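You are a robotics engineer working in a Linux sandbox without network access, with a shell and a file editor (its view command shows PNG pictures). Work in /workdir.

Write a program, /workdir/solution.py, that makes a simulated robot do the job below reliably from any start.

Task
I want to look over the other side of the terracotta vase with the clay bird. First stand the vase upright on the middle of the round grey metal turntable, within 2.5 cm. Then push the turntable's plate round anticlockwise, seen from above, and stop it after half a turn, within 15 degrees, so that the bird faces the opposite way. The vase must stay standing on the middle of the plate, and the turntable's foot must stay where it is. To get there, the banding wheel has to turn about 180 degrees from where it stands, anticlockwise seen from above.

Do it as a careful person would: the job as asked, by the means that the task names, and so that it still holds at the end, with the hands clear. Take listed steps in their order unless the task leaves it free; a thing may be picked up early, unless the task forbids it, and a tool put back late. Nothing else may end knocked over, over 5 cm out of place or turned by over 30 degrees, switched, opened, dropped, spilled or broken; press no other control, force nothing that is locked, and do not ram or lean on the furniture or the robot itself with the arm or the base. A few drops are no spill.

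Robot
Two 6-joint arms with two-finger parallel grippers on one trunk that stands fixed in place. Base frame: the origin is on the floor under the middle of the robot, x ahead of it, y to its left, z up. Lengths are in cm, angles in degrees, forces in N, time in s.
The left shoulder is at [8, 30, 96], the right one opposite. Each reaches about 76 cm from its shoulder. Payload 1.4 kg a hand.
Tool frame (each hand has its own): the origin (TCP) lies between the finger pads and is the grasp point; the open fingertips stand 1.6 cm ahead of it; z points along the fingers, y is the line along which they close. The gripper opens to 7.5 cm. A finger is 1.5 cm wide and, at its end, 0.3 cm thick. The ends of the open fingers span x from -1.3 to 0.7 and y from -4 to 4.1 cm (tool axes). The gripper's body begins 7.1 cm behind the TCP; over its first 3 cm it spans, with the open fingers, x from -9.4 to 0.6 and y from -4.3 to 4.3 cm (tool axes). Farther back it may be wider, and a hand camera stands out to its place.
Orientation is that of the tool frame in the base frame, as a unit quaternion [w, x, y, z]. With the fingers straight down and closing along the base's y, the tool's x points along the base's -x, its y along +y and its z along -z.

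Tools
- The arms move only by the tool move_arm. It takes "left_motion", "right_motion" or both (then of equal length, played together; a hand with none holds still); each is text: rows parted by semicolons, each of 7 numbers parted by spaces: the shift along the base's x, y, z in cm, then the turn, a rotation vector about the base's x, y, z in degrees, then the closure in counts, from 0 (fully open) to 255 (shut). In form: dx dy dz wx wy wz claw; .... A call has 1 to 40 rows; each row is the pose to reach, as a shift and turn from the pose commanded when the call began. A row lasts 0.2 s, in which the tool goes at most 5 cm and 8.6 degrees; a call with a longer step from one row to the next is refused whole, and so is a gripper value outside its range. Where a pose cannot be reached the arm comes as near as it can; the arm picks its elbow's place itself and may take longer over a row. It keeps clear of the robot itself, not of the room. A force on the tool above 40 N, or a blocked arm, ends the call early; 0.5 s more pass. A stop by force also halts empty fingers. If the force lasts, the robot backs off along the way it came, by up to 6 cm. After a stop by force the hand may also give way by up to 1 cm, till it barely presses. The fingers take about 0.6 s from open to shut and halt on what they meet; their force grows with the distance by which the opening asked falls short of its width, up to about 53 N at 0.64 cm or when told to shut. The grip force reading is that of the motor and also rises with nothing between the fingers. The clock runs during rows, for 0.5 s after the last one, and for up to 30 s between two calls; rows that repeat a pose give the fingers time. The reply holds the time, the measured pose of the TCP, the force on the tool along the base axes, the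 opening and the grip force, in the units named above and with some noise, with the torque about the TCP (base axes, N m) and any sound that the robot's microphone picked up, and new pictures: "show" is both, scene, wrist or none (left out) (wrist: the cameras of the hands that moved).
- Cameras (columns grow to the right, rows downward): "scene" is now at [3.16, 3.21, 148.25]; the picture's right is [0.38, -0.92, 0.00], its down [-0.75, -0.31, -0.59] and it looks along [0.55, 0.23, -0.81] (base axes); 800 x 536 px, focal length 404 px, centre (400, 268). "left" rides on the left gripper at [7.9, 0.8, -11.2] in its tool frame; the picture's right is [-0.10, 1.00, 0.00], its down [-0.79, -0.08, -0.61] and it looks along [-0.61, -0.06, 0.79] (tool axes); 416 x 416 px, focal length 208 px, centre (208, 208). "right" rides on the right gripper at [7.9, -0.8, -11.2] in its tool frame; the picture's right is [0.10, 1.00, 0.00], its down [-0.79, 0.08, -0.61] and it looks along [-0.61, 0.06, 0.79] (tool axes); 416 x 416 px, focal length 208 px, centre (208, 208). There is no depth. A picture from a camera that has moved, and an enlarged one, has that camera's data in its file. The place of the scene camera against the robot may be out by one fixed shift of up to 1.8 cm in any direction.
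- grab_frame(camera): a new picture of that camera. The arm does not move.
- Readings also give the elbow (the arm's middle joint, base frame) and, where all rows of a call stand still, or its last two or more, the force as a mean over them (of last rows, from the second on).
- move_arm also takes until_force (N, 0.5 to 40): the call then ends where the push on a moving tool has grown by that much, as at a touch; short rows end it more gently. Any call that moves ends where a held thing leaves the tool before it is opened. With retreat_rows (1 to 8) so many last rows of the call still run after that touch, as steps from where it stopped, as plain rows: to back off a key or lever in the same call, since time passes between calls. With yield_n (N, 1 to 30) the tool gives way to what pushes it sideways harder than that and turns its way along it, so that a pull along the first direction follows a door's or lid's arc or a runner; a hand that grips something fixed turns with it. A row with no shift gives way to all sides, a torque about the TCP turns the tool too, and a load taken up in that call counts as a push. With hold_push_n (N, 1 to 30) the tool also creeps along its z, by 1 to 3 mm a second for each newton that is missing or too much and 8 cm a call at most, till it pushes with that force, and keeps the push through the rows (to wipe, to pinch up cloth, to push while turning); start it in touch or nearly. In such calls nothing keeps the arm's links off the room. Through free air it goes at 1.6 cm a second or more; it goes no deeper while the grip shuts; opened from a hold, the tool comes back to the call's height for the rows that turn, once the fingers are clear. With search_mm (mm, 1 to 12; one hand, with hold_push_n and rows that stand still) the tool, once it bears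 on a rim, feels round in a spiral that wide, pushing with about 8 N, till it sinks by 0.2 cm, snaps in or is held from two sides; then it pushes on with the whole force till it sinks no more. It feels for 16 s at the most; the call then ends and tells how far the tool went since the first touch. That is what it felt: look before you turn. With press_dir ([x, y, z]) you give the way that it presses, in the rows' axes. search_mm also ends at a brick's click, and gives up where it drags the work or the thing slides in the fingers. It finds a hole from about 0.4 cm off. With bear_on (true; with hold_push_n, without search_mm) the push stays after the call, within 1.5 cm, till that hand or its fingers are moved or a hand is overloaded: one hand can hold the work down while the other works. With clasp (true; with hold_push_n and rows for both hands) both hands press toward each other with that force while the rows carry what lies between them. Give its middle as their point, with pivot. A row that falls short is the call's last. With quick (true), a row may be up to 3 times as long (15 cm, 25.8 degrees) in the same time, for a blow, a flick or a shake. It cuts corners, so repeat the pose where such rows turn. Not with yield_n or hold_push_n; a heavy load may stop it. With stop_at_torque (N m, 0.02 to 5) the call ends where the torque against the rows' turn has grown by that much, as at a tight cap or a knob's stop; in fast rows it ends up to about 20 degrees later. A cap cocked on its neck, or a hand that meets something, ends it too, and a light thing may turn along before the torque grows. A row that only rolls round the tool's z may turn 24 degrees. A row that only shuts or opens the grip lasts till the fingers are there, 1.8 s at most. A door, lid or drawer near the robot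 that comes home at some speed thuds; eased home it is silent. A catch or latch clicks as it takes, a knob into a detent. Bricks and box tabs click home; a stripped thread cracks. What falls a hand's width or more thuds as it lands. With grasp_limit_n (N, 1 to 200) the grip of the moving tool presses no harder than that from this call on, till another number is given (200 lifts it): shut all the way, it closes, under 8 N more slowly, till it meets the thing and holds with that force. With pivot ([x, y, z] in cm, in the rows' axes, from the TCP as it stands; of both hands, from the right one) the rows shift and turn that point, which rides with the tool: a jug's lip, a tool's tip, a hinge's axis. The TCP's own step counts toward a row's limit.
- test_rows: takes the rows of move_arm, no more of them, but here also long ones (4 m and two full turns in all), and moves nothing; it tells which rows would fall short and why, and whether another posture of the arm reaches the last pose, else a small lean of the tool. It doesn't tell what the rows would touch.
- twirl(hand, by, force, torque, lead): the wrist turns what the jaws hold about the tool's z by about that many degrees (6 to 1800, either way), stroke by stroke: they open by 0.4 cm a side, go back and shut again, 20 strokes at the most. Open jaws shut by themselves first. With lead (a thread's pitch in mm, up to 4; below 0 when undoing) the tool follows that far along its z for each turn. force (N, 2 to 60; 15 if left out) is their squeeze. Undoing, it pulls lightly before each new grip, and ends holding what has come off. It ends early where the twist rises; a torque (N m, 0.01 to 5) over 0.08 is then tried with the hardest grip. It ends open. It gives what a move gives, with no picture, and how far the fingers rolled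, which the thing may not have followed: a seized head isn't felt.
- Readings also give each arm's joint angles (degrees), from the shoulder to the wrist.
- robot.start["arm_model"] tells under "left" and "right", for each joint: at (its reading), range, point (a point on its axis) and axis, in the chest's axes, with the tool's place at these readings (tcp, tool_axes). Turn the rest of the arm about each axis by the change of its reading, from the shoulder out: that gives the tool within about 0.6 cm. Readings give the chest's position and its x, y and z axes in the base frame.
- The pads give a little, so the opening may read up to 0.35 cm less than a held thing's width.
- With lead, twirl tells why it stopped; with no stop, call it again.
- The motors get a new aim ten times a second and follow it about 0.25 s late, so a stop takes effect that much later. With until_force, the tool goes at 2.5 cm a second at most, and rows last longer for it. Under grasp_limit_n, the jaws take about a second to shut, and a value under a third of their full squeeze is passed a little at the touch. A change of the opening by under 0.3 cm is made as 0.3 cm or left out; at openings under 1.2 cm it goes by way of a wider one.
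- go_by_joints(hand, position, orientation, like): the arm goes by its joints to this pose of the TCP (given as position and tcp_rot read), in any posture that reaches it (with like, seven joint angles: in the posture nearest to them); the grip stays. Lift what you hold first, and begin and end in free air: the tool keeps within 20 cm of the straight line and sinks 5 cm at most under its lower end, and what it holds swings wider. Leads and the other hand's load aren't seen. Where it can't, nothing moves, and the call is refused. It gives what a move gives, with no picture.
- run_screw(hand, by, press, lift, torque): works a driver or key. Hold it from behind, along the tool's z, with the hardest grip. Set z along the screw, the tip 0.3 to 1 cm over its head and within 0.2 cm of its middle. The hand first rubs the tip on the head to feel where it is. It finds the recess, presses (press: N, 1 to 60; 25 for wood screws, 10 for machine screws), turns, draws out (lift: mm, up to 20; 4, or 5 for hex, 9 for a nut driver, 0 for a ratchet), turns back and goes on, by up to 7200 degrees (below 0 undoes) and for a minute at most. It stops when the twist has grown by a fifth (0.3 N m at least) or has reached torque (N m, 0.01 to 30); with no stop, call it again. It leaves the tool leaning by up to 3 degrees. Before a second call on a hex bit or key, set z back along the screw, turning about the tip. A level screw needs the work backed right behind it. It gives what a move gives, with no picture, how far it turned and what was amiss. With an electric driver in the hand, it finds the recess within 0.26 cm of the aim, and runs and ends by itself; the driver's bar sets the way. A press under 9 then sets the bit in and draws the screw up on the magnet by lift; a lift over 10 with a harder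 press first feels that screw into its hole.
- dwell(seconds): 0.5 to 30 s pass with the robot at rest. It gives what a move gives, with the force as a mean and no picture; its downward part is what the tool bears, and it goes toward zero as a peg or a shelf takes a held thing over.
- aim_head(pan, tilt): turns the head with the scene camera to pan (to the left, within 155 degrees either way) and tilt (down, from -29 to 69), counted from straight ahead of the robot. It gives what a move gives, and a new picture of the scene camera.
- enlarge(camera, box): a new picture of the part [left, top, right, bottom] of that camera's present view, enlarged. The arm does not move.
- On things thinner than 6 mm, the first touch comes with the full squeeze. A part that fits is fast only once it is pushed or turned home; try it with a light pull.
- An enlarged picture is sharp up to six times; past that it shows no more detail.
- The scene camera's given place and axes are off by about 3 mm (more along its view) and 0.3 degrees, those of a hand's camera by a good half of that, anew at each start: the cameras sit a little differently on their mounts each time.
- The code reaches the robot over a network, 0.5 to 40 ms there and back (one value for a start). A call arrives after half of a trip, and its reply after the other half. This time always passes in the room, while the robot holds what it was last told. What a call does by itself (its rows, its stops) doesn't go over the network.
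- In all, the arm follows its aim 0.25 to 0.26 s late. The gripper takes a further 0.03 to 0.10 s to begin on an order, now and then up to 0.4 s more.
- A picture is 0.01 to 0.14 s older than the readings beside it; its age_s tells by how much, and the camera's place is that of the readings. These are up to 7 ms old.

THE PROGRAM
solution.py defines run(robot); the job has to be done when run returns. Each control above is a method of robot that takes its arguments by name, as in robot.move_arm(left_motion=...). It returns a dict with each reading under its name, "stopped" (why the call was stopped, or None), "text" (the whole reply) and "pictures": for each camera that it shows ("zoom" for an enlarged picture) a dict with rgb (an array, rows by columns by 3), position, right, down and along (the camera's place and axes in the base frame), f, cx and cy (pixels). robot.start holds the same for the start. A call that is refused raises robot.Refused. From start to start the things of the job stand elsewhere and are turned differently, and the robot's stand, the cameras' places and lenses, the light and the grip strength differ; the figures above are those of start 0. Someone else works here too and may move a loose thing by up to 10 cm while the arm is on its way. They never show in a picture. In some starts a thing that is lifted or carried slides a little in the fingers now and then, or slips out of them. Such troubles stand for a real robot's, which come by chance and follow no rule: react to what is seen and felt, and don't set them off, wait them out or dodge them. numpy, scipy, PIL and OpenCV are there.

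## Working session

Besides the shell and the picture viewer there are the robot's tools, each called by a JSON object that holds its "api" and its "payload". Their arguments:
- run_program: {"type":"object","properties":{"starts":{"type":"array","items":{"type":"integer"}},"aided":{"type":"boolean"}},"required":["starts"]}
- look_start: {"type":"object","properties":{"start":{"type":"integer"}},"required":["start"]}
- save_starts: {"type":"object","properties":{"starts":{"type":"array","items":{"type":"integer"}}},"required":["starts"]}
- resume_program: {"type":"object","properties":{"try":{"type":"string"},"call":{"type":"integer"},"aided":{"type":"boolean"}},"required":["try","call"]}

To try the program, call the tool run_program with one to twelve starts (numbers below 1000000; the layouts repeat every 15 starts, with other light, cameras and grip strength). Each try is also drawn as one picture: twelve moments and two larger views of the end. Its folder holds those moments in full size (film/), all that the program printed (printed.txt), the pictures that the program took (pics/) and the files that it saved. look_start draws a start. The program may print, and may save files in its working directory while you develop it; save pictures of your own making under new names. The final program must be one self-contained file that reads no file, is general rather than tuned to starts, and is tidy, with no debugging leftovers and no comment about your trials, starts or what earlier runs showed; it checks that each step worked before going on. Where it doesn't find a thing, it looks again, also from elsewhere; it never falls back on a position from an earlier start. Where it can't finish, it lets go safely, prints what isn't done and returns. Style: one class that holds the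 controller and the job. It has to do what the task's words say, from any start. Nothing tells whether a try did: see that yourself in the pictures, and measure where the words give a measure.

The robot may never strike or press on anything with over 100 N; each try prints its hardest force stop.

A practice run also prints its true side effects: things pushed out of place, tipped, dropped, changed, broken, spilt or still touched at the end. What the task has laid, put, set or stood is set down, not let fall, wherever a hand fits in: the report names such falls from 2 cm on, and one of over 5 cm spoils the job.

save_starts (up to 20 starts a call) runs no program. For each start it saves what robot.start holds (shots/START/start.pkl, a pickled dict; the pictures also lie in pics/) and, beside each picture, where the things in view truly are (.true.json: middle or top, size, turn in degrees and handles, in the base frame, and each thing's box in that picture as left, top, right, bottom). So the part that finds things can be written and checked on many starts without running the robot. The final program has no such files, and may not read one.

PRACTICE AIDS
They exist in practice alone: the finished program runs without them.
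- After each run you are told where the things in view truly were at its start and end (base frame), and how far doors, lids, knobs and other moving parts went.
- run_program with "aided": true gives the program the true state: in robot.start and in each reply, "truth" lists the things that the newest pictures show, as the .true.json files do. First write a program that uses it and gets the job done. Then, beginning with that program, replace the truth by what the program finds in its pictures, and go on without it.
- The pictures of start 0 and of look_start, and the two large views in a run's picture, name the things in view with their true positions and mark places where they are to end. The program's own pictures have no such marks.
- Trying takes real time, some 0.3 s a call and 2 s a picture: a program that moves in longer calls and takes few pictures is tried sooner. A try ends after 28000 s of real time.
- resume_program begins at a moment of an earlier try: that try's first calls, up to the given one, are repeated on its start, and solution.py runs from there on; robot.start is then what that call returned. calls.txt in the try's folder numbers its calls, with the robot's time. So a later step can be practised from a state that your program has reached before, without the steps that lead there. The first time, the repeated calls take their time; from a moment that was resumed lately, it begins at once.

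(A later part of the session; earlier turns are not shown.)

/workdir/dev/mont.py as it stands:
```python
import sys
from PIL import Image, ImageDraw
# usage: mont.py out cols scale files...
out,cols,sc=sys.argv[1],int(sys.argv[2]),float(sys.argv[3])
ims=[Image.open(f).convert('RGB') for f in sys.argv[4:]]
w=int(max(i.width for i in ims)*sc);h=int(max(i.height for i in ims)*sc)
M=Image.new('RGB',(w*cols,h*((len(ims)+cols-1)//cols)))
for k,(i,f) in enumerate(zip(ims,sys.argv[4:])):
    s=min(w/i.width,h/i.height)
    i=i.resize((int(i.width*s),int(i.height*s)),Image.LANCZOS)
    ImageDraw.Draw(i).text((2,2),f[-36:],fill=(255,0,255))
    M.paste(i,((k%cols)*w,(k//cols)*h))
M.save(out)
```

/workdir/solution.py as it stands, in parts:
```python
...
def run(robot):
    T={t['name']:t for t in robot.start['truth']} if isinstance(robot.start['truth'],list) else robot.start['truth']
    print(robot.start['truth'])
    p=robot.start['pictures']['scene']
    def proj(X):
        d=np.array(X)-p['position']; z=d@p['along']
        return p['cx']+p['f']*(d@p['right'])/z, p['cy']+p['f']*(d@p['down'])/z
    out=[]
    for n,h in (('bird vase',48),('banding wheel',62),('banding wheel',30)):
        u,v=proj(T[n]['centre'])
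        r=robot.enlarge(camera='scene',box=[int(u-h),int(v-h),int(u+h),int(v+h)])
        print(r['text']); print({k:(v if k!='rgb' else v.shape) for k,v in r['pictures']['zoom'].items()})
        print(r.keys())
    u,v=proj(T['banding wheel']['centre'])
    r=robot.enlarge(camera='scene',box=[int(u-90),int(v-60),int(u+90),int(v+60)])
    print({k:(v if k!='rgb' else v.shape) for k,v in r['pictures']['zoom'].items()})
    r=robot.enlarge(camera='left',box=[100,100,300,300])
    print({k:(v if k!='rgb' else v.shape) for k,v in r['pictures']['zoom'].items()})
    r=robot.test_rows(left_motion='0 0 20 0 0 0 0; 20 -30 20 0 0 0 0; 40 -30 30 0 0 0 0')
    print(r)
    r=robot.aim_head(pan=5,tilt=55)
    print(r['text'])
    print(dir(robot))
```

View /tmp/m.png

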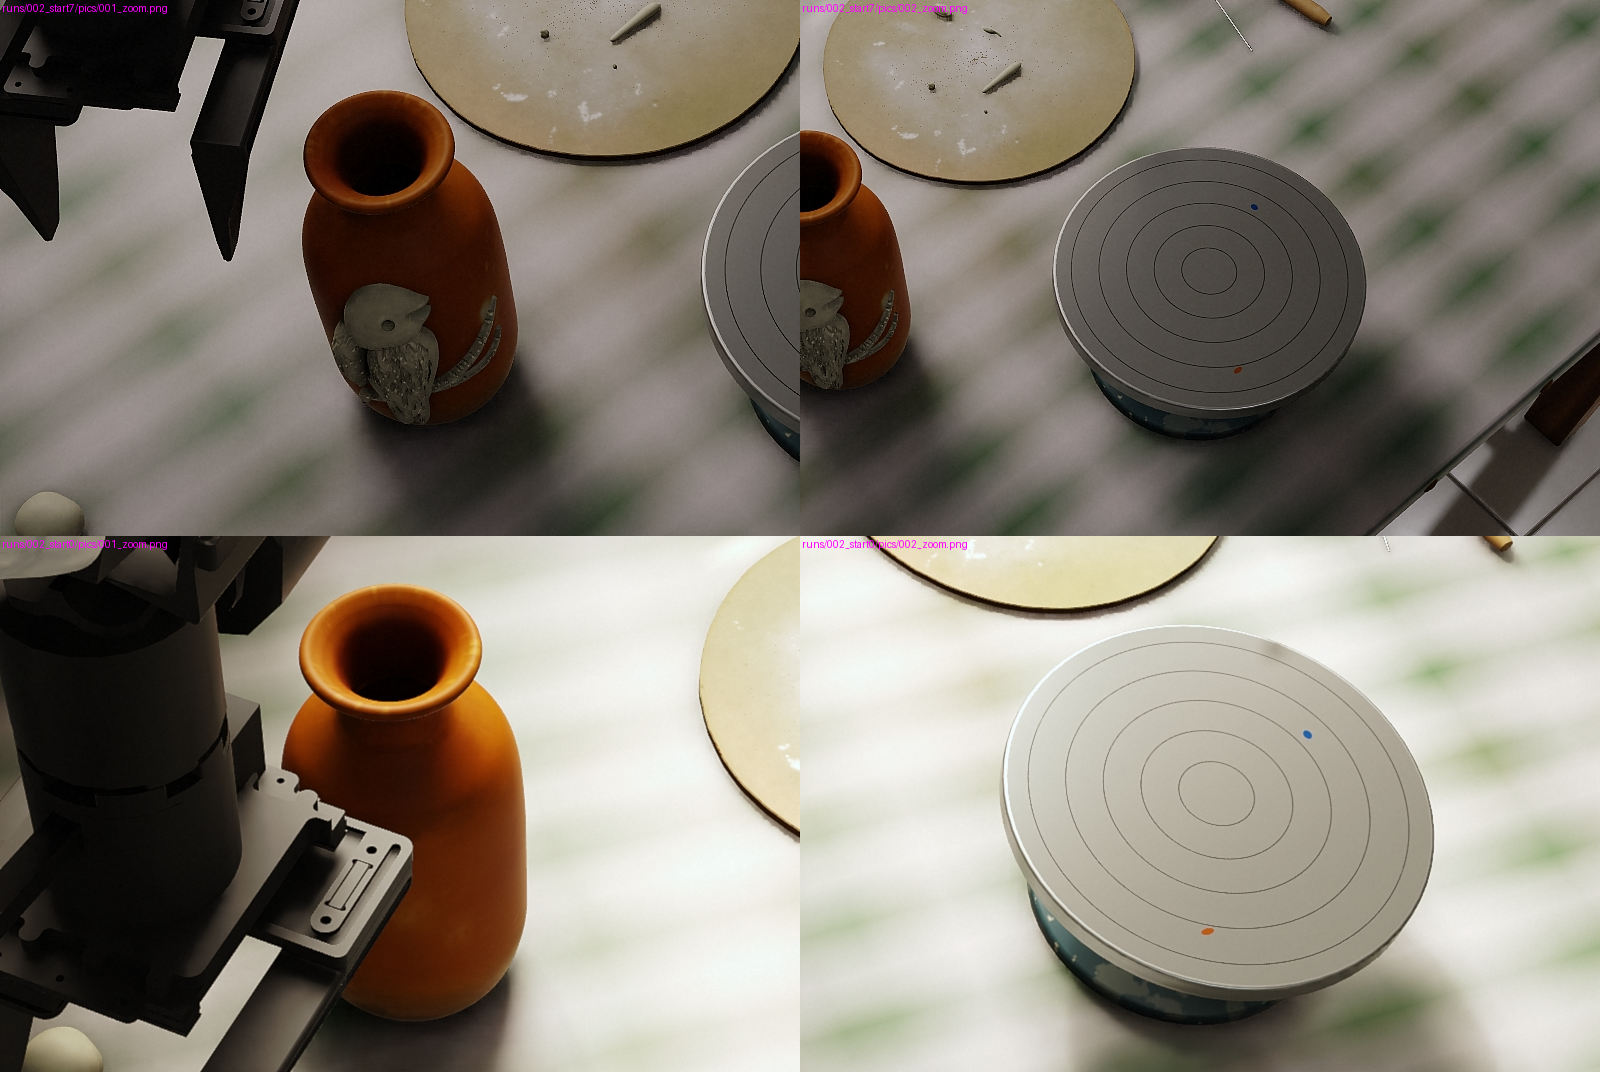

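View /workdir/runs/002_start7/film.png

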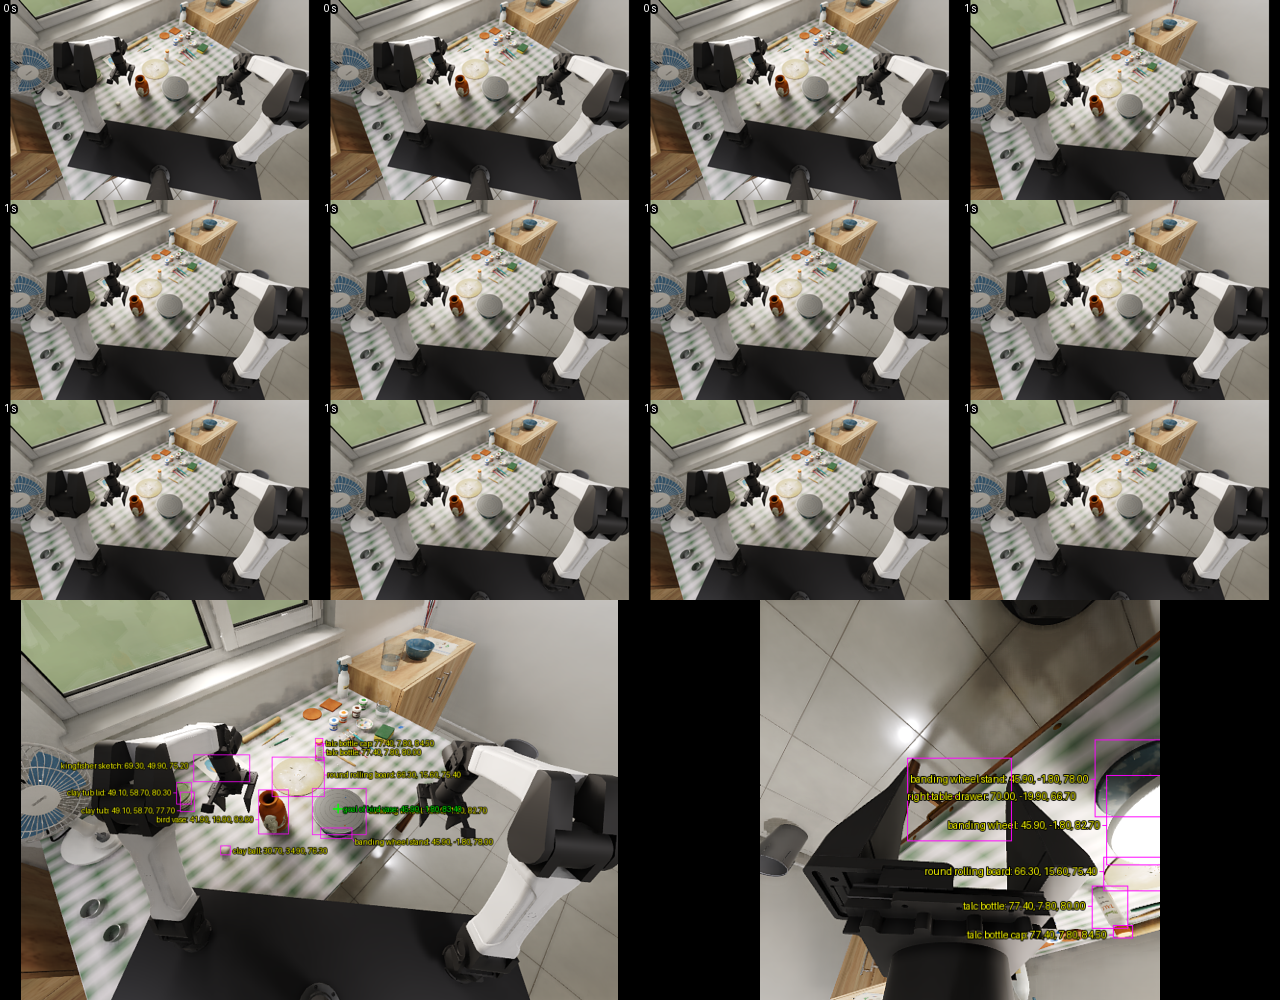

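```bash
cd /workdir; cat > dev/kin.py <<'E'
import numpy as np, pickle
from scipy.spatial.transform import Rotation as Rot
from scipy.optimize import least_squares
class Arm:
    def __init__(s,start,side):
        m=start['arm_model'][side]
        s.idx=[i for i,a in enumerate(m['axis']) if np.linalg.norm(a)>0.5]
        s.at=np.array(m['at'])[s.idx]; s.rng=np.array(m['range'])[s.idx]
        c=np.array(start['chest position'])
        s.pt=np.array(m['point'])[s.idx]+c; s.ax=np.array(m['axis'])[s.idx]; s.ax/=np.linalg.norm(s.ax,axis=1)[:,None]
        s.tcp=np.array(m['tcp'])+c; s.R=Rot.from_matrix(np.array(m['tool_axes']).T).as_matrix()
    def fk(s,q,all=False):
        R=np.eye(3);t=np.zeros(3);P=[]
        Rs=Rot.from_rotvec(s.ax*np.radians(q-s.at)[:,None]).as_matrix()
        for r,p in zip(Rs,s.pt):
            P.append(R@p+t)
            t=t+R@(p-r@p);R=R@r
        if all: return R@s.tcp+t,R@s.R,np.array(P)
        return R@s.tcp+t,R@s.R
    def ik(s,p,R,q0=None):
        def f(q):
            a,b=s.fk(q); return np.r_[a-p,Rot.from_matrix(b@R.T).as_rotvec()*30]
        r=least_squares(f,s.at if q0 is None else q0,bounds=(s.rng[:,0],s.rng[:,1]))
        return r.x,np.linalg.norm(r.fun)
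def ori(az,pitch,roll=0):
    # pitch: degrees below level
    D=np.diag([-1.,1,-1])
    return (Rot.from_euler('z',az,degrees=True)*Rot.from_euler('y',-(90-pitch),degrees=True)).as_matrix()@D@Rot.from_euler('z',roll,degrees=True).as_matrix()
if __name__=='__main__':
    np.set_printoptions(precision=1,suppress=True)
    st=pickle.load(open('shots/0/start.pkl','rb'))
    L=Arm(st,'left')
    for p in [(38.6,26.3,91.5),(30,26,91.5),(61.6,32.5,91.5),(70,32,91.5),(38.6,26.3,103),(61.6,32.5,103),(52,-8,103),(44.6,2.9,103)]:
        az=np.degrees(np.arctan2(p[1]-30,p[0]-6))
        print(p)
        for pitch in (-15,0,15,30,45,60,75,90):
            q,e=L.ik(np.array(p),ori(az,pitch)); print('   ',pitch,q,round(e,2),L.fk(q,True)[2][2:4].ravel())
E
python3 dev/kin.py
```

```text
(38.6, 26.3, 91.5)
    -15 [  6.5  -1.9 175.  -88.   90.    0. ] 7.41 [  7.1  29.9 122.4  16.   28.9  98.8]
    0 [  6.5   5.2 175.  -88.   90.    0. ] 2.01 [ 10.4  29.5 122.3  16.2  28.8  97.8]
    15 [  6.5 -16.2 170.2 -49.   90.    0. ] 0.0 [  0.6  30.6 121.4  16.7  28.8 102. ]
    30 [  6.5 -20.2 156.2 -16.   90.    0. ] 0.0 [ -1.1  30.8 120.8  20.1  28.4 107.3]
    45 [  6.5 -13.6 140.9   7.7  90.    0. ] 0.0 [  1.8  30.5 121.7  24.8  27.9 111.6]
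    60 [  6.5  -2.9 124.9  28.1  90.    0. ] 0.0 [  6.6  29.9 122.4  30.4  27.2 114.5]
    75 [  6.5   9.6 108.4  47.   90.    0. ] 0.0 [ 12.3  29.3 122.   36.6  26.5 115.8]
    90 [ 6.5 23.3 91.3 65.4 90.   0. ] 0.0 [ 18.3  28.6 120.3  43.   25.8 115.5]
(30, 26, 91.5)
    -15 [  9.5 -88.  175.    1.6  90.    0. ] 11.41 [-18.1  34.   96.9   5.8  30.  104.2]
    0 [  9.5 -88.  175.   10.3  90.    0. ] 6.66 [-18.1  34.   96.9   5.8  30.  104.2]
    15 [  9.5 -66.8 175.   -0.8  90.    0. ] 2.02 [-16.   33.7 106.4   8.8  29.5 104.5]
    30 [  9.5 -53.  167.2   5.8  90.    0. ] 0.0 [-12.8  33.1 111.9  11.6  29.1 107.3]
    45 [  9.5 -37.9 153.7  19.2  90.    0. ] 0.0 [ -8.   32.3 116.8  16.3  28.3 111.6]
    60 [  9.5 -23.3 140.2  33.   90.    0. ] 0.0 [ -2.3  31.4 120.3  21.9  27.3 114.5]
    75 [  9.5  -8.9 127.   46.9  90.    0. ] 0.0 [  3.9  30.3 122.1  28.1  26.3 115.8]
    90 [  9.5   5.3 114.   60.7  90.    0. ] 0.0 [ 10.4  29.3 122.3  34.3  25.3 115.5]
(61.6, 32.5, 91.5)
    -15 [ -2.6  45.3 121.4 -88.   90.    0. ] 2.4 [ 26.7  30.9 114.6  38.2  31.4  92.1]
    0 [ -2.6  37.1 123.7 -70.8  90.    0. ] 0.0 [ 23.9  30.8 117.1  37.6  31.4  95.9]
    15 [ -2.6  29.5 116.8 -41.2  90.    0. ] 0.0 [ 21.   30.7 119.   39.6  31.5 102. ]
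    30 [ -2.6  28.9 102.7 -11.7  90.    0. ] 0.0 [ 20.7  30.7 119.1  43.   31.7 107.3]
    45 [-2.6 35.3 82.1 17.6 90.   0. ] 0.0 [ 23.2  30.8 117.5  47.7  31.9 111.6]
    60 [-2.6 50.2 49.9 49.9 90.   0. ] 0.0 [ 28.3  31.  112.9  53.4  32.1 114.5]
    75 [-2.6 68.6 13.8 79.1 90.   0. ] 2.94 [ 32.5  31.2 105.6  56.   32.2 114.8]
    90 [-2.6 69.9 13.8 87.4 90.   0. ] 7.76 [ 32.7  31.2 105.1  56.4  32.3 113.8]
(70, 32, 91.5)
    -15 [ -1.8  58.7  98.2 -81.9  90.    0. ] 0.0 [ 30.5  30.8 109.7  45.7  31.2  89.5]
    0 [ -1.8  48.8  98.9 -57.7  90.    0. ] 0.0 [ 27.8  30.7 113.4  46.   31.2  95.9]
    15 [ -1.8  44.1  90.7 -29.8  90.    0. ] 0.0 [ 26.3  30.6 115.   47.9  31.3 102. ]
    30 [-1.8 46.5 73.   0.5 90.   0. ] 0.0 [ 27.1  30.7 114.2  51.4  31.4 107.3]
    45 [-1.8 61.  36.4 37.6 90.   0. ] 0.0 [ 31.1  30.8 108.8  56.1  31.6 111.6]
    60 [-1.8 71.2 13.8 60.1 90.   0. ] 4.11 [ 33.   30.8 104.5  56.8  31.6 112.7]
    75 [-1.8 71.1 13.8 69.2 90.   0. ] 9.07 [ 32.9  30.8 104.6  56.8  31.6 112.7]
    90 [-1.8 71.6 13.8 78.  90.   0. ] 14.0 [ 33.   30.8 104.3  56.9  31.6 112.3]
(38.6, 26.3, 103)
    -15 [  6.5 -21.1 175.  -78.7  90.    0. ] 0.28 [ -1.5  30.8 120.6  14.6  29.  101.3]
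    0 [  6.5 -39.4 164.1 -34.7  90.    0. ] 0.0 [ -8.7  31.7 116.4  14.7  29.  107.4]
    15 [  6.5 -38.  149.4  -6.4  90.    0. ] 0.0 [ -8.2  31.6 116.8  16.7  28.8 113.5]
    30 [  6.5 -29.5 133.7  15.9  90.    0. ] 0.0 [ -5.   31.2 119.   20.1  28.4 118.8]
    45 [  6.5 -18.1 117.3  35.8  90.    0. ] 0.0 [ -0.2  30.7 121.1  24.8  27.9 123.1]
    60 [  6.5  -5.1 100.4  54.7  90.    0. ] 0.0 [  5.7  30.  122.3  30.4  27.2 126. ]
    75 [ 6.5  9.1 82.6 73.3 90.   0. ] 0.0 [ 12.1  29.3 122.1  36.6  26.5 127.3]
    90 [ 6.5 21.6 68.9 88.  90.   0. ] 1.16 [ 17.6  28.7 120.6  42.   25.9 126.3]
(61.6, 32.5, 103)
    -15 [ -2.6  27.3 123.4 -75.7  90.    0. ] 0.0 [ 20.1  30.6 119.5  37.3  31.4 101. ]
    0 [ -2.6  18.6 117.9 -46.5  90.    0. ] 0.0 [ 16.4  30.5 121.   37.6  31.4 107.4]
    15 [ -2.6  16.8 105.1 -16.8  90.    0. ] 0.0 [ 15.6  30.4 121.3  39.6  31.5 113.5]
    30 [-2.6 22.  85.6 12.4 90.   0. ] 0.0 [ 17.9  30.5 120.5  43.   31.7 118.8]
    45 [-2.6 35.1 56.2 43.8 90.   0. ] 0.0 [ 23.1  30.8 117.6  47.7  31.9 123.1]
    60 [-2.6 56.3 13.8 77.3 90.   0. ] 2.22 [ 29.9  31.1 110.6  50.9  32.  124.6]
    75 [-2.6 57.4 13.8 85.6 90.   0. ] 7.07 [ 30.2  31.1 110.2  51.5  32.  123.8]
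    90 [-2.6 55.4 22.1 88.  90.   0. ] 11.91 [ 29.7  31.1 111.   52.3  32.1 122.1]
(52, -8, 103)
    -15 [ 39.6  33.7 112.3 -71.   90.    0. ] 0.0 [ 18.8  19.4 118.   33.2   7.5 101. ]
    0 [ 39.6  26.1 106.8 -43.   90.    0. ] 0.0 [ 16.5  21.3 119.7  33.5   7.3 107.4]
    15 [ 39.6  25.1  93.4 -13.6  90.    0. ] 0.0 [ 16.2  21.6 119.9  35.    6.1 113.5]
    30 [39.6 31.6 71.4 17.  90.   0. ] 0.0 [ 18.2  19.9 118.5  37.6   3.8 118.8]
    45 [39.6 54.3 21.9 58.8 90.   0. ] 0.0 [ 24.1  15.1 111.4  41.3   0.8 123.1]
    60 [39.6 58.4 13.8 72.  90.  -0. ] 4.85 [ 24.9  14.4 109.8  41.4   0.7 123.1]
    75 [39.6 59.1 13.8 80.6 90.  -0. ] 9.76 [ 25.   14.3 109.6  41.7   0.5 122.5]
    90 [39.6 59.7 15.4 88.  90.  -0. ] 14.55 [ 25.1  14.2 109.3  42.2   0.1 121.4]
(44.6, 2.9, 103)
    -15 [ 35.1  13.8 144.8 -83.6  90.    0. ] 0.0 [ 12.8  25.2 121.6  24.7  16.9 101. ]
    0 [ 35.1   1.9 138.4 -50.2  90.    0. ] 0.0 [  8.3  28.4 122.4  24.9  16.7 107.4]
    15 [ 35.1  -1.1 125.6 -19.5  90.    0. ] 0.0 [  7.2  29.1 122.4  26.5  15.6 113.5]
    30 [ 35.1   3.5 108.4   8.2  90.    0. ] 0.0 [  8.9  27.9 122.4  29.4  13.6 118.8]
    45 [35.1 13.4 87.2 34.4 90.   0. ] 0.0 [ 12.6  25.3 121.7  33.2  10.9 123.1]
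    60 [35.1 28.7 59.3 62.  90.  -0. ] 0.0 [ 18.   21.6 119.2  37.9   7.6 126. ]
    75 [35.1 46.7 28.1 88.  90.  -0. ] 1.77 [ 23.4  17.8 114.1  41.4   5.1 126.3]
    90 [35.1 44.6 38.4 88.  90.  -0. ] 6.99 [ 22.8  18.2 114.8  42.1   4.6 123.7]
```

```bash
cd /workdir; cat > dev/base.py <<'E'
import numpy as np, pickle
from scipy.spatial.transform import Rotation as Rot
np.set_printoptions(precision=2,suppress=True,linewidth=200)
def ori(az,pitch,roll=0):
    D=np.diag([-1.,1,-1])
    return (Rot.from_euler('z',az,degrees=True)*Rot.from_euler('y',-(90-pitch),degrees=True)).as_matrix()@D@Rot.from_euler('z',roll,degrees=True).as_matrix()
def proj(p,X):
    d=np.array(X)-p['position']; z=d@p['along']
    return np.stack([p['cx']+p['f']*(d@p['right'])/z, p['cy']+p['f']*(d@p['down'])/z],-1)
class B:
    def __init__(s,robot):
        s.robot=robot; s.last=robot.start; s.T={}; s.log=[]; s.cam={}
        s.note(robot.start,'start')
        s.cmd={h:s.pose(h) for h in('left','right')}; s.claw={'left':0,'right':0}
    def note(s,r,tag=''):
        if 'clock' in r: s.last=r
        for t in r.get('truth',[]): s.T[t['name']]=t
        for k,v in r.get('pictures',{}).items():
            if k!='zoom': s.cam[k]=v
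        s.log.append(dict(r,tag=tag,T=dict(s.T),state={k:v for k,v in s.last.items() if k not in('pictures','truth')}))
        return r
    def save(s): pickle.dump(s.log,open('log.pkl','wb'))
    def pose(s,h):
        q=s.last[h+'_tcp_rot']
        return np.array(s.last[h+'_position'],float),Rot.from_quat([*q[1:],q[0]]).as_matrix()
    def go(s,h,p=None,R=None,claw=None,step=3.,turn=6.,hold=0,tag='',**kw):
        p0,R0=s.cmd[h]; p=p0 if p is None else np.array(p,float); R=R0 if R is None else R
        w=Rot.from_matrix(R@R0.T).as_rotvec(degrees=True)
        n=int(max(1,np.ceil(np.linalg.norm(p-p0)/step),np.ceil(np.linalg.norm(w)/turn)))
        return s.path(h,[(p0+(p-p0)*t,Rot.from_rotvec(w*t,degrees=True).as_matrix()@R0) for t in [*(np.arange(1,n+1)/n)]+[1]*hold],claw,tag,**kw)
    def path(s,h,poses,claw=None,tag='',**kw):
        if claw is not None: s.claw[h]=claw
        for i in range(0,len(poses),40):
            p0,R0=s.cmd[h]
            rows='; '.join(' '.join('%.3f'%v for v in [*(p-p0),*Rot.from_matrix(R@R0.T).as_rotvec(degrees=True)])+' %d'%s.claw[h] for p,R in poses[i:i+40])
            r=s.note(s.robot.move_arm(**{h+'_motion':rows},**kw),tag)
            s.cmd[h]=poses[i:i+40][-1]
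            s.rep(h,tag)
            if r['stopped']:
                print('STOP',r['stopped']); print(r['text'].split('\n')[0:3]); s.cmd[h]=(s.pose(h)[0],s.cmd[h][1]); break
        return r
    def rep(s,h,tag=''):
        p,R=s.pose(h); r=s.last; v=s.T.get('bird vase',{}); w=s.T.get('banding wheel',{})
        print(len(s.log)-1,tag,h[0],'t',r['clock'],'p',p,'err',p-s.cmd[h][0],Rot.from_matrix(R@s.cmd[h][1].T).as_rotvec(degrees=True),'F',r[h+'_contact_force'],'gap',r[h+'_finger_gap'],r[h+'_grip_force'],'| vase',v.get('centre'),v.get('yaw'),v.get('tilt'),'wheel',w.get('now'))
    def zoom(s,X,half,cam='scene',tag=''):
        if cam!='scene': s.note(s.robot.grab_frame(camera=cam),tag)
        c=s.cam[cam]; u,v=proj(c,X); h=half*c['f']/((np.array(X)-c['position'])@c['along'])
        H,W=c['rgb'].shape[:2]
        return s.note(s.robot.enlarge(camera=cam,box=[max(0,int(u-h)),max(0,int(v-h)),min(W,int(u+h)),min(H,int(v+h))]),tag)['pictures']['zoom']
E
cat > dev/e1.py <<'E'
def run(robot):
    s=B(robot)
    V=s.T['bird vase']; top=np.array([*V['centre'][:2],V['foot_top_z'][1]]); W=np.array(s.T['banding wheel plate']['top'])
    p,R=s.pose('left')
    s.go('left',[p[0],p[1],100],tag='up')
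    az=np.degrees(np.arctan2(top[1]-30,top[0]-6))
    s.go('left',[33,42,106],ori(20,30),tag='park')
    s.note(robot.aim_head(pan=15,tilt=50))
    s.zoom(top-[0,0,8],11); s.zoom(W,11)
    R=ori(az,15)
    s.go('left',top+[0,0,9]-R[:,2]*7,R,tag='a'); s.note(robot.grab_frame(camera='left'))
    R=ori(az,25)
    s.go('left',top+[0,0,-1.5]-R[:,2]*9,R,tag='b'); s.zoom(top-[0,0,3],8,'left')
    s.go('left',top+[0,0,-1.5]-R[:,2]*6,R,tag='c'); s.zoom(top-[0,0,3],8,'left')
    s.zoom(top,10)
    # side view of fingers
    P=np.array([42,-18,105.])
    s.go('right',[40,-30,100],ori(0,70))
    s.go('right',P,ori(18,0,-90),tag='show'); s.zoom(P-[4,0,0],10)
    s.go('right',P,ori(18,0,0),tag='show'); s.zoom(P-[4,0,0],10)
    s.go('right',claw=255,hold=3); s.zoom(P-[4,0,0],10)
    s.note(robot.grab_frame(camera='right'))
    s.save()
E
cat dev/base.py dev/e1.py > solution.py
```

```text
(no output)
```

{"api": "run_program", "payload": {"starts": [3], "aided": true}}

```text
start 3: the program ran to its end; ended at 21 s after 22 calls; force stops 0; side effects: none; picture: runs/003_start3/film.png
truly, at the start (base frame, cm): bird vase middle [53.6, 31.3, 85.0], turned 138.0 degrees; banding wheel plate top [46.7, -1.4, 84.5], turned -46.0 degrees; banding wheel middle [46.7, -1.4, 83.8], turned to -0.0 degrees (shut 0.0, open 360.0); clay ball middle [35.0, 36.6, 77.5]; clay tub lid middle [55.6, 58.5, 81.4], turned -36.0 degrees; desk fan speed dial middle [38.4, 76.4, 81.0], turned to 0.0 degrees (shut 0.0, open 120.0); small round clay cutter middle [11.1, 61.5, 77.3], turned -46.0 degrees; large round clay cutter middle [17.3, 70.9, 77.3], turned -46.0 degrees; clay tub middle [55.6, 58.5, 78.9], turned -36.0 degrees; fan rotor middle [39.5, 79.1, 102.8],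 turned to 0.0 degrees (shut 0.0, open 180.0); desk fan middle [41.0, 82.9, 96.2], turned -22.0 degrees; banding wheel stand middle [46.7, -1.4, 79.2], turned -46.0 degrees; right table drawer middle [68.9, -21.7, 67.8], slid to 0.0 (shut 0.0, open 25.0); kingfisher sketch middle [74.9, 47.9, 76.3], its own corners [[62.4, 44.8, 76.3], [73.5, 35.1, 76.3], [87.3, 50.9, 76.3], [76.2, 60.7, 76.3]], 100% lying open
truly, at the end (base frame, cm): bird vase middle [53.6, 31.3, 85.0], turned 138.0 degrees; banding wheel plate top [46.7, -1.4, 84.5], turned -46.0 degrees; banding wheel middle [46.7, -1.4, 83.8], turned to -0.0 degrees (shut 0.0, open 360.0); clay ball middle [35.0, 36.6, 77.5]; clay tub lid middle [55.6, 58.5, 81.4], turned -36.0 degrees; rolled clay beak middle [67.0, 12.0, 77.0]; banding wheel stand middle [46.7, -1.4, 79.2], turned -46.0 degrees; round rolling board middle [68.6, 14.0, 76.5], turned -46.0 degrees; small clay lump middle [72.5, 17.1, 77.1]; kingfisher sketch middle [74.9, 47.9, 76.3], its own corners [[62.4, 44.8, 76.3], [73.5, 35.1, 76.3], [87.3, 50.9, 76.3], [76.2, 60.7, 76.3]], 100% lying open; talc bottle cap middle [79.0, 5.2, 85.6], turned -46.0 degrees; talc bottle middle [79.0, 5.2, 81.1], turned -46.0 degrees
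truly, parts that move: banding wheel turns from 0 (shut) to 360 (open) degrees: -0 at the start, -0 to -0 on the way, -0 at the end; desk fan speed dial turns from 0 (shut) to 120 (open) degrees: 0 at the start, 0 to 0 on the way, 0 at the end; fan rotor turns from 0 (shut) to 180 (open) degrees: 0 at the start, 0 to 0 on the way, 0 at the end; right table drawer slides from 0 (shut) to 250 (open) mm: 0 at the start, 0 to 0 on the way, 0 at the end
1 up l t 1.3 p [32.53 53.68 99.78] err [-0.04 -0.1  -0.22] [-0.11  0.11  0.12] F [-4.0, -4.6, -4.5] gap 7.49 0.0 | vase [53.6, 31.3, 85.0] 138.0 0 wheel -0.0
2 park l t 4.1 p [ 32.95  42.03 106.09] err [-0.05  0.03  0.09] [-0.15  0.28 -0.23] F [1.6, 2.4, 0.9] gap 7.49 0.0 | vase [53.6, 31.3, 85.0] 138.0 0 wheel -0.0
6 a l t 7.0 p [ 46.68  31.16 104.51] err [-0.16  0.04 -0.  ] [-0.18  0.11  0.18] F [-4.4, 1.8, -0.7] gap 7.49 0.0 | vase [53.6, 31.3, 85.0] 138.0 0 wheel -0.0
8 b l t 8.2 p [45.6  31.11 96.49] err [0.15 0.03 0.49] [-0.02 -0.6   0.18] F [-0.7, 0.5, 3.8] gap 7.49 0.1 | vase [53.6, 31.3, 85.0] 138.0 0 wheel -0.0
11 c l t 9.1 p [48.03 31.16 94.47] err [-0.13  0.01 -0.27] [0.03 0.42 0.09] F [-6.9, 1.7, -0.9] gap 7.49 0.1 | vase [53.6, 31.3, 85.0] 138.0 0 wheel -0.0
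15  r t 10.6 p [ 40.02 -29.96  99.42] err [ 0.02  0.04 -0.58] [0.05 1.   0.36] F [-3.7, 0.6, -3.3] gap 7.49 0.0 | vase [53.6, 31.3, 85.0] 138.0 0 wheel -0.0
16 show r t 15.1 p [ 42.01 -17.94 105.31] err [0.01 0.06 0.31] [ 0.33 -0.24 -0.1 ] F [-0.8, 0.5, 2.6] gap 7.49 0.1 | vase [53.6, 31.3, 85.0] 138.0 0 wheel -0.0
18 show r t 19.1 p [ 41.88 -17.91 104.51] err [-0.12  0.09 -0.49] [-0.4   0.43  0.07] F [-2.1, -1.7, -1.3] gap 7.49 0.0 | vase [53.6, 31.3, 85.0] 138.0 0 wheel -0.0
20  r t 20.9 p [ 41.88 -17.94 104.51] err [-0.12  0.06 -0.49] [-0.25  0.53  0.06] F [-0.5, -0.3, -2.4] gap 0.0 39.6 | vase [53.6, 31.3, 85.0] 138.0 0 wheel -0.0
```

```bash
cd /workdir; ls runs/003_start3 runs/003_start3/pics/*.png; d=runs/003_start3/pics; python3 dev/mont.py /tmp/m.png 3 1.25 $d/007_left.png $d/009_left.png $d/010_zoom.png $d/012_left.png $d/013_zoom.png $d/022_right.png;  python3 dev/mont.py /tmp/m2.png 2 1 $d/014_zoom.png $d/017_zoom.png $d/019_zoom.png $d/021_zoom.png
```

```text
runs/003_start3/pics/000_left.png
runs/003_start3/pics/000_right.png
runs/003_start3/pics/000_scene.png
runs/003_start3/pics/003_scene.png
runs/003_start3/pics/004_zoom.png
runs/003_start3/pics/005_zoom.png
runs/003_start3/pics/007_left.png
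runs/003_start3/pics/009_left.png
runs/003_start3/pics/010_zoom.png
runs/003_start3/pics/012_left.png
runs/003_start3/pics/013_zoom.png
runs/003_start3/pics/014_zoom.png
runs/003_start3/pics/018_zoom.png
runs/003_start3/pics/021_zoom.png
runs/003_start3/pics/023_zoom.png
runs/003_start3/pics/024_right.png

runs/003_start3:
calls.txt
film
film.png
log.pkl
pics
printed.txt
solution.pyTraceback (most recent call last):
  File "/workdir/dev/mont.py", line 5, in <module>
    ims=[Image.open(f).convert('RGB') for f in sys.argv[4:]]
         ~~~~~~~~~~^^^
    fp = builtins.open(filename, "rb")
FileNotFoundError: [Errno 2] No such file or directory: 'runs/003_start3/pics/022_right.png'
Traceback (most recent call last):
  File "/workdir/dev/mont.py", line 5, in <module>
    ims=[Image.open(f).convert('RGB') for f in sys.argv[4:]]
         ~~~~~~~~~~^^^
FileNotFoundError: [Errno 2] No such file or directory: 'runs/003_start3/pics/017_zoom.png'
```

View /tmp/m.png

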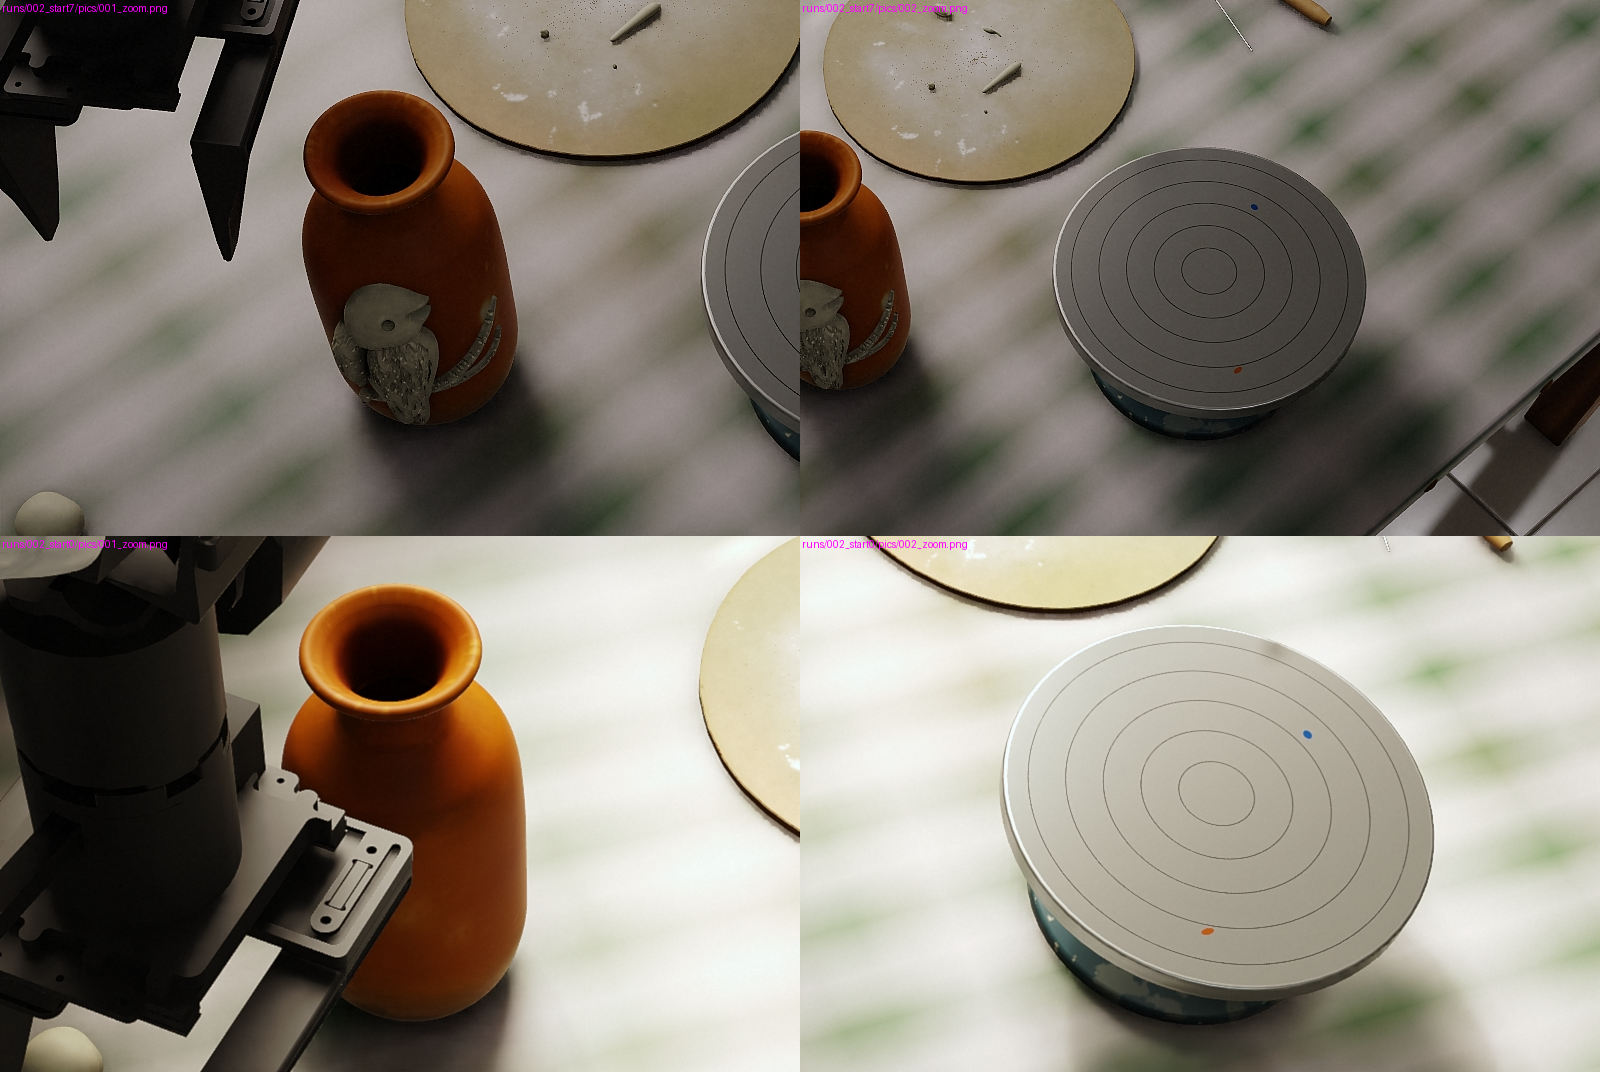

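View /tmp/m2.png

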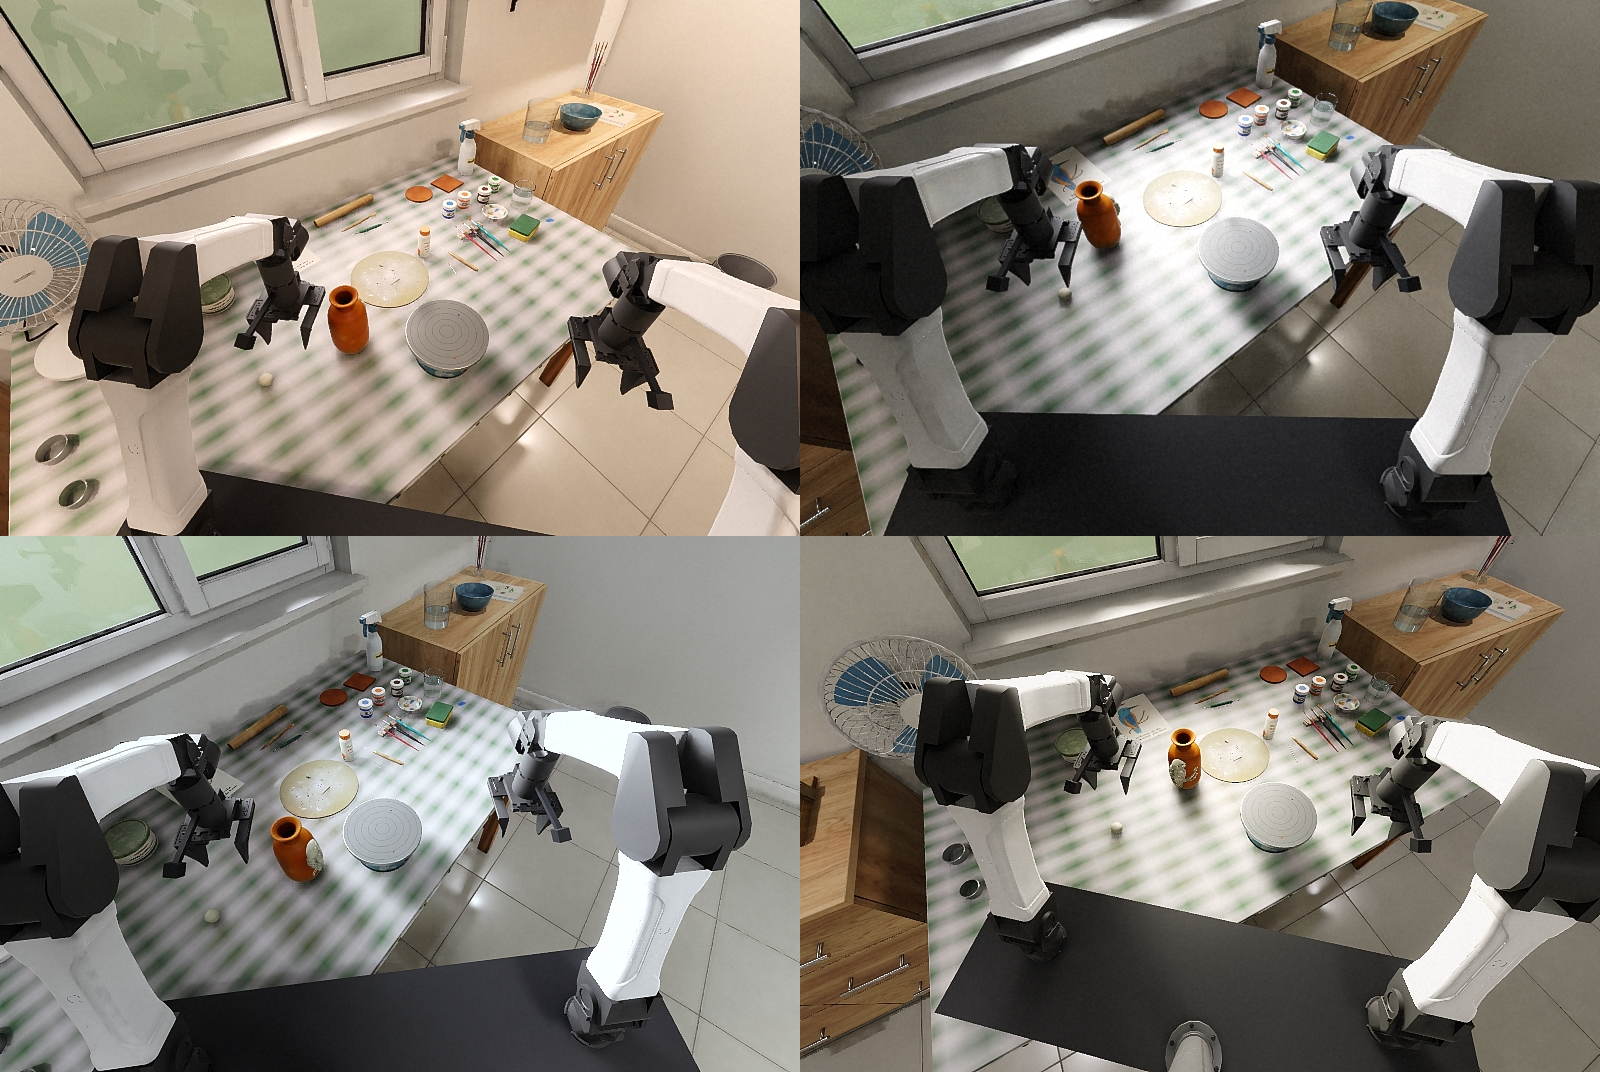

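```bash
cd /workdir; d=runs/003_start3/pics; python3 dev/mont.py /tmp/a1.png 3 1.1 $d/007_left.png $d/009_left.png $d/010_zoom.png $d/012_left.png $d/013_zoom.png $d/024_right.png;  python3 dev/mont.py /tmp/a2.png 2 0.9 $d/014_zoom.png $d/018_zoom.png $d/021_zoom.png $d/023_zoom.png
```

```text
(no output)
```

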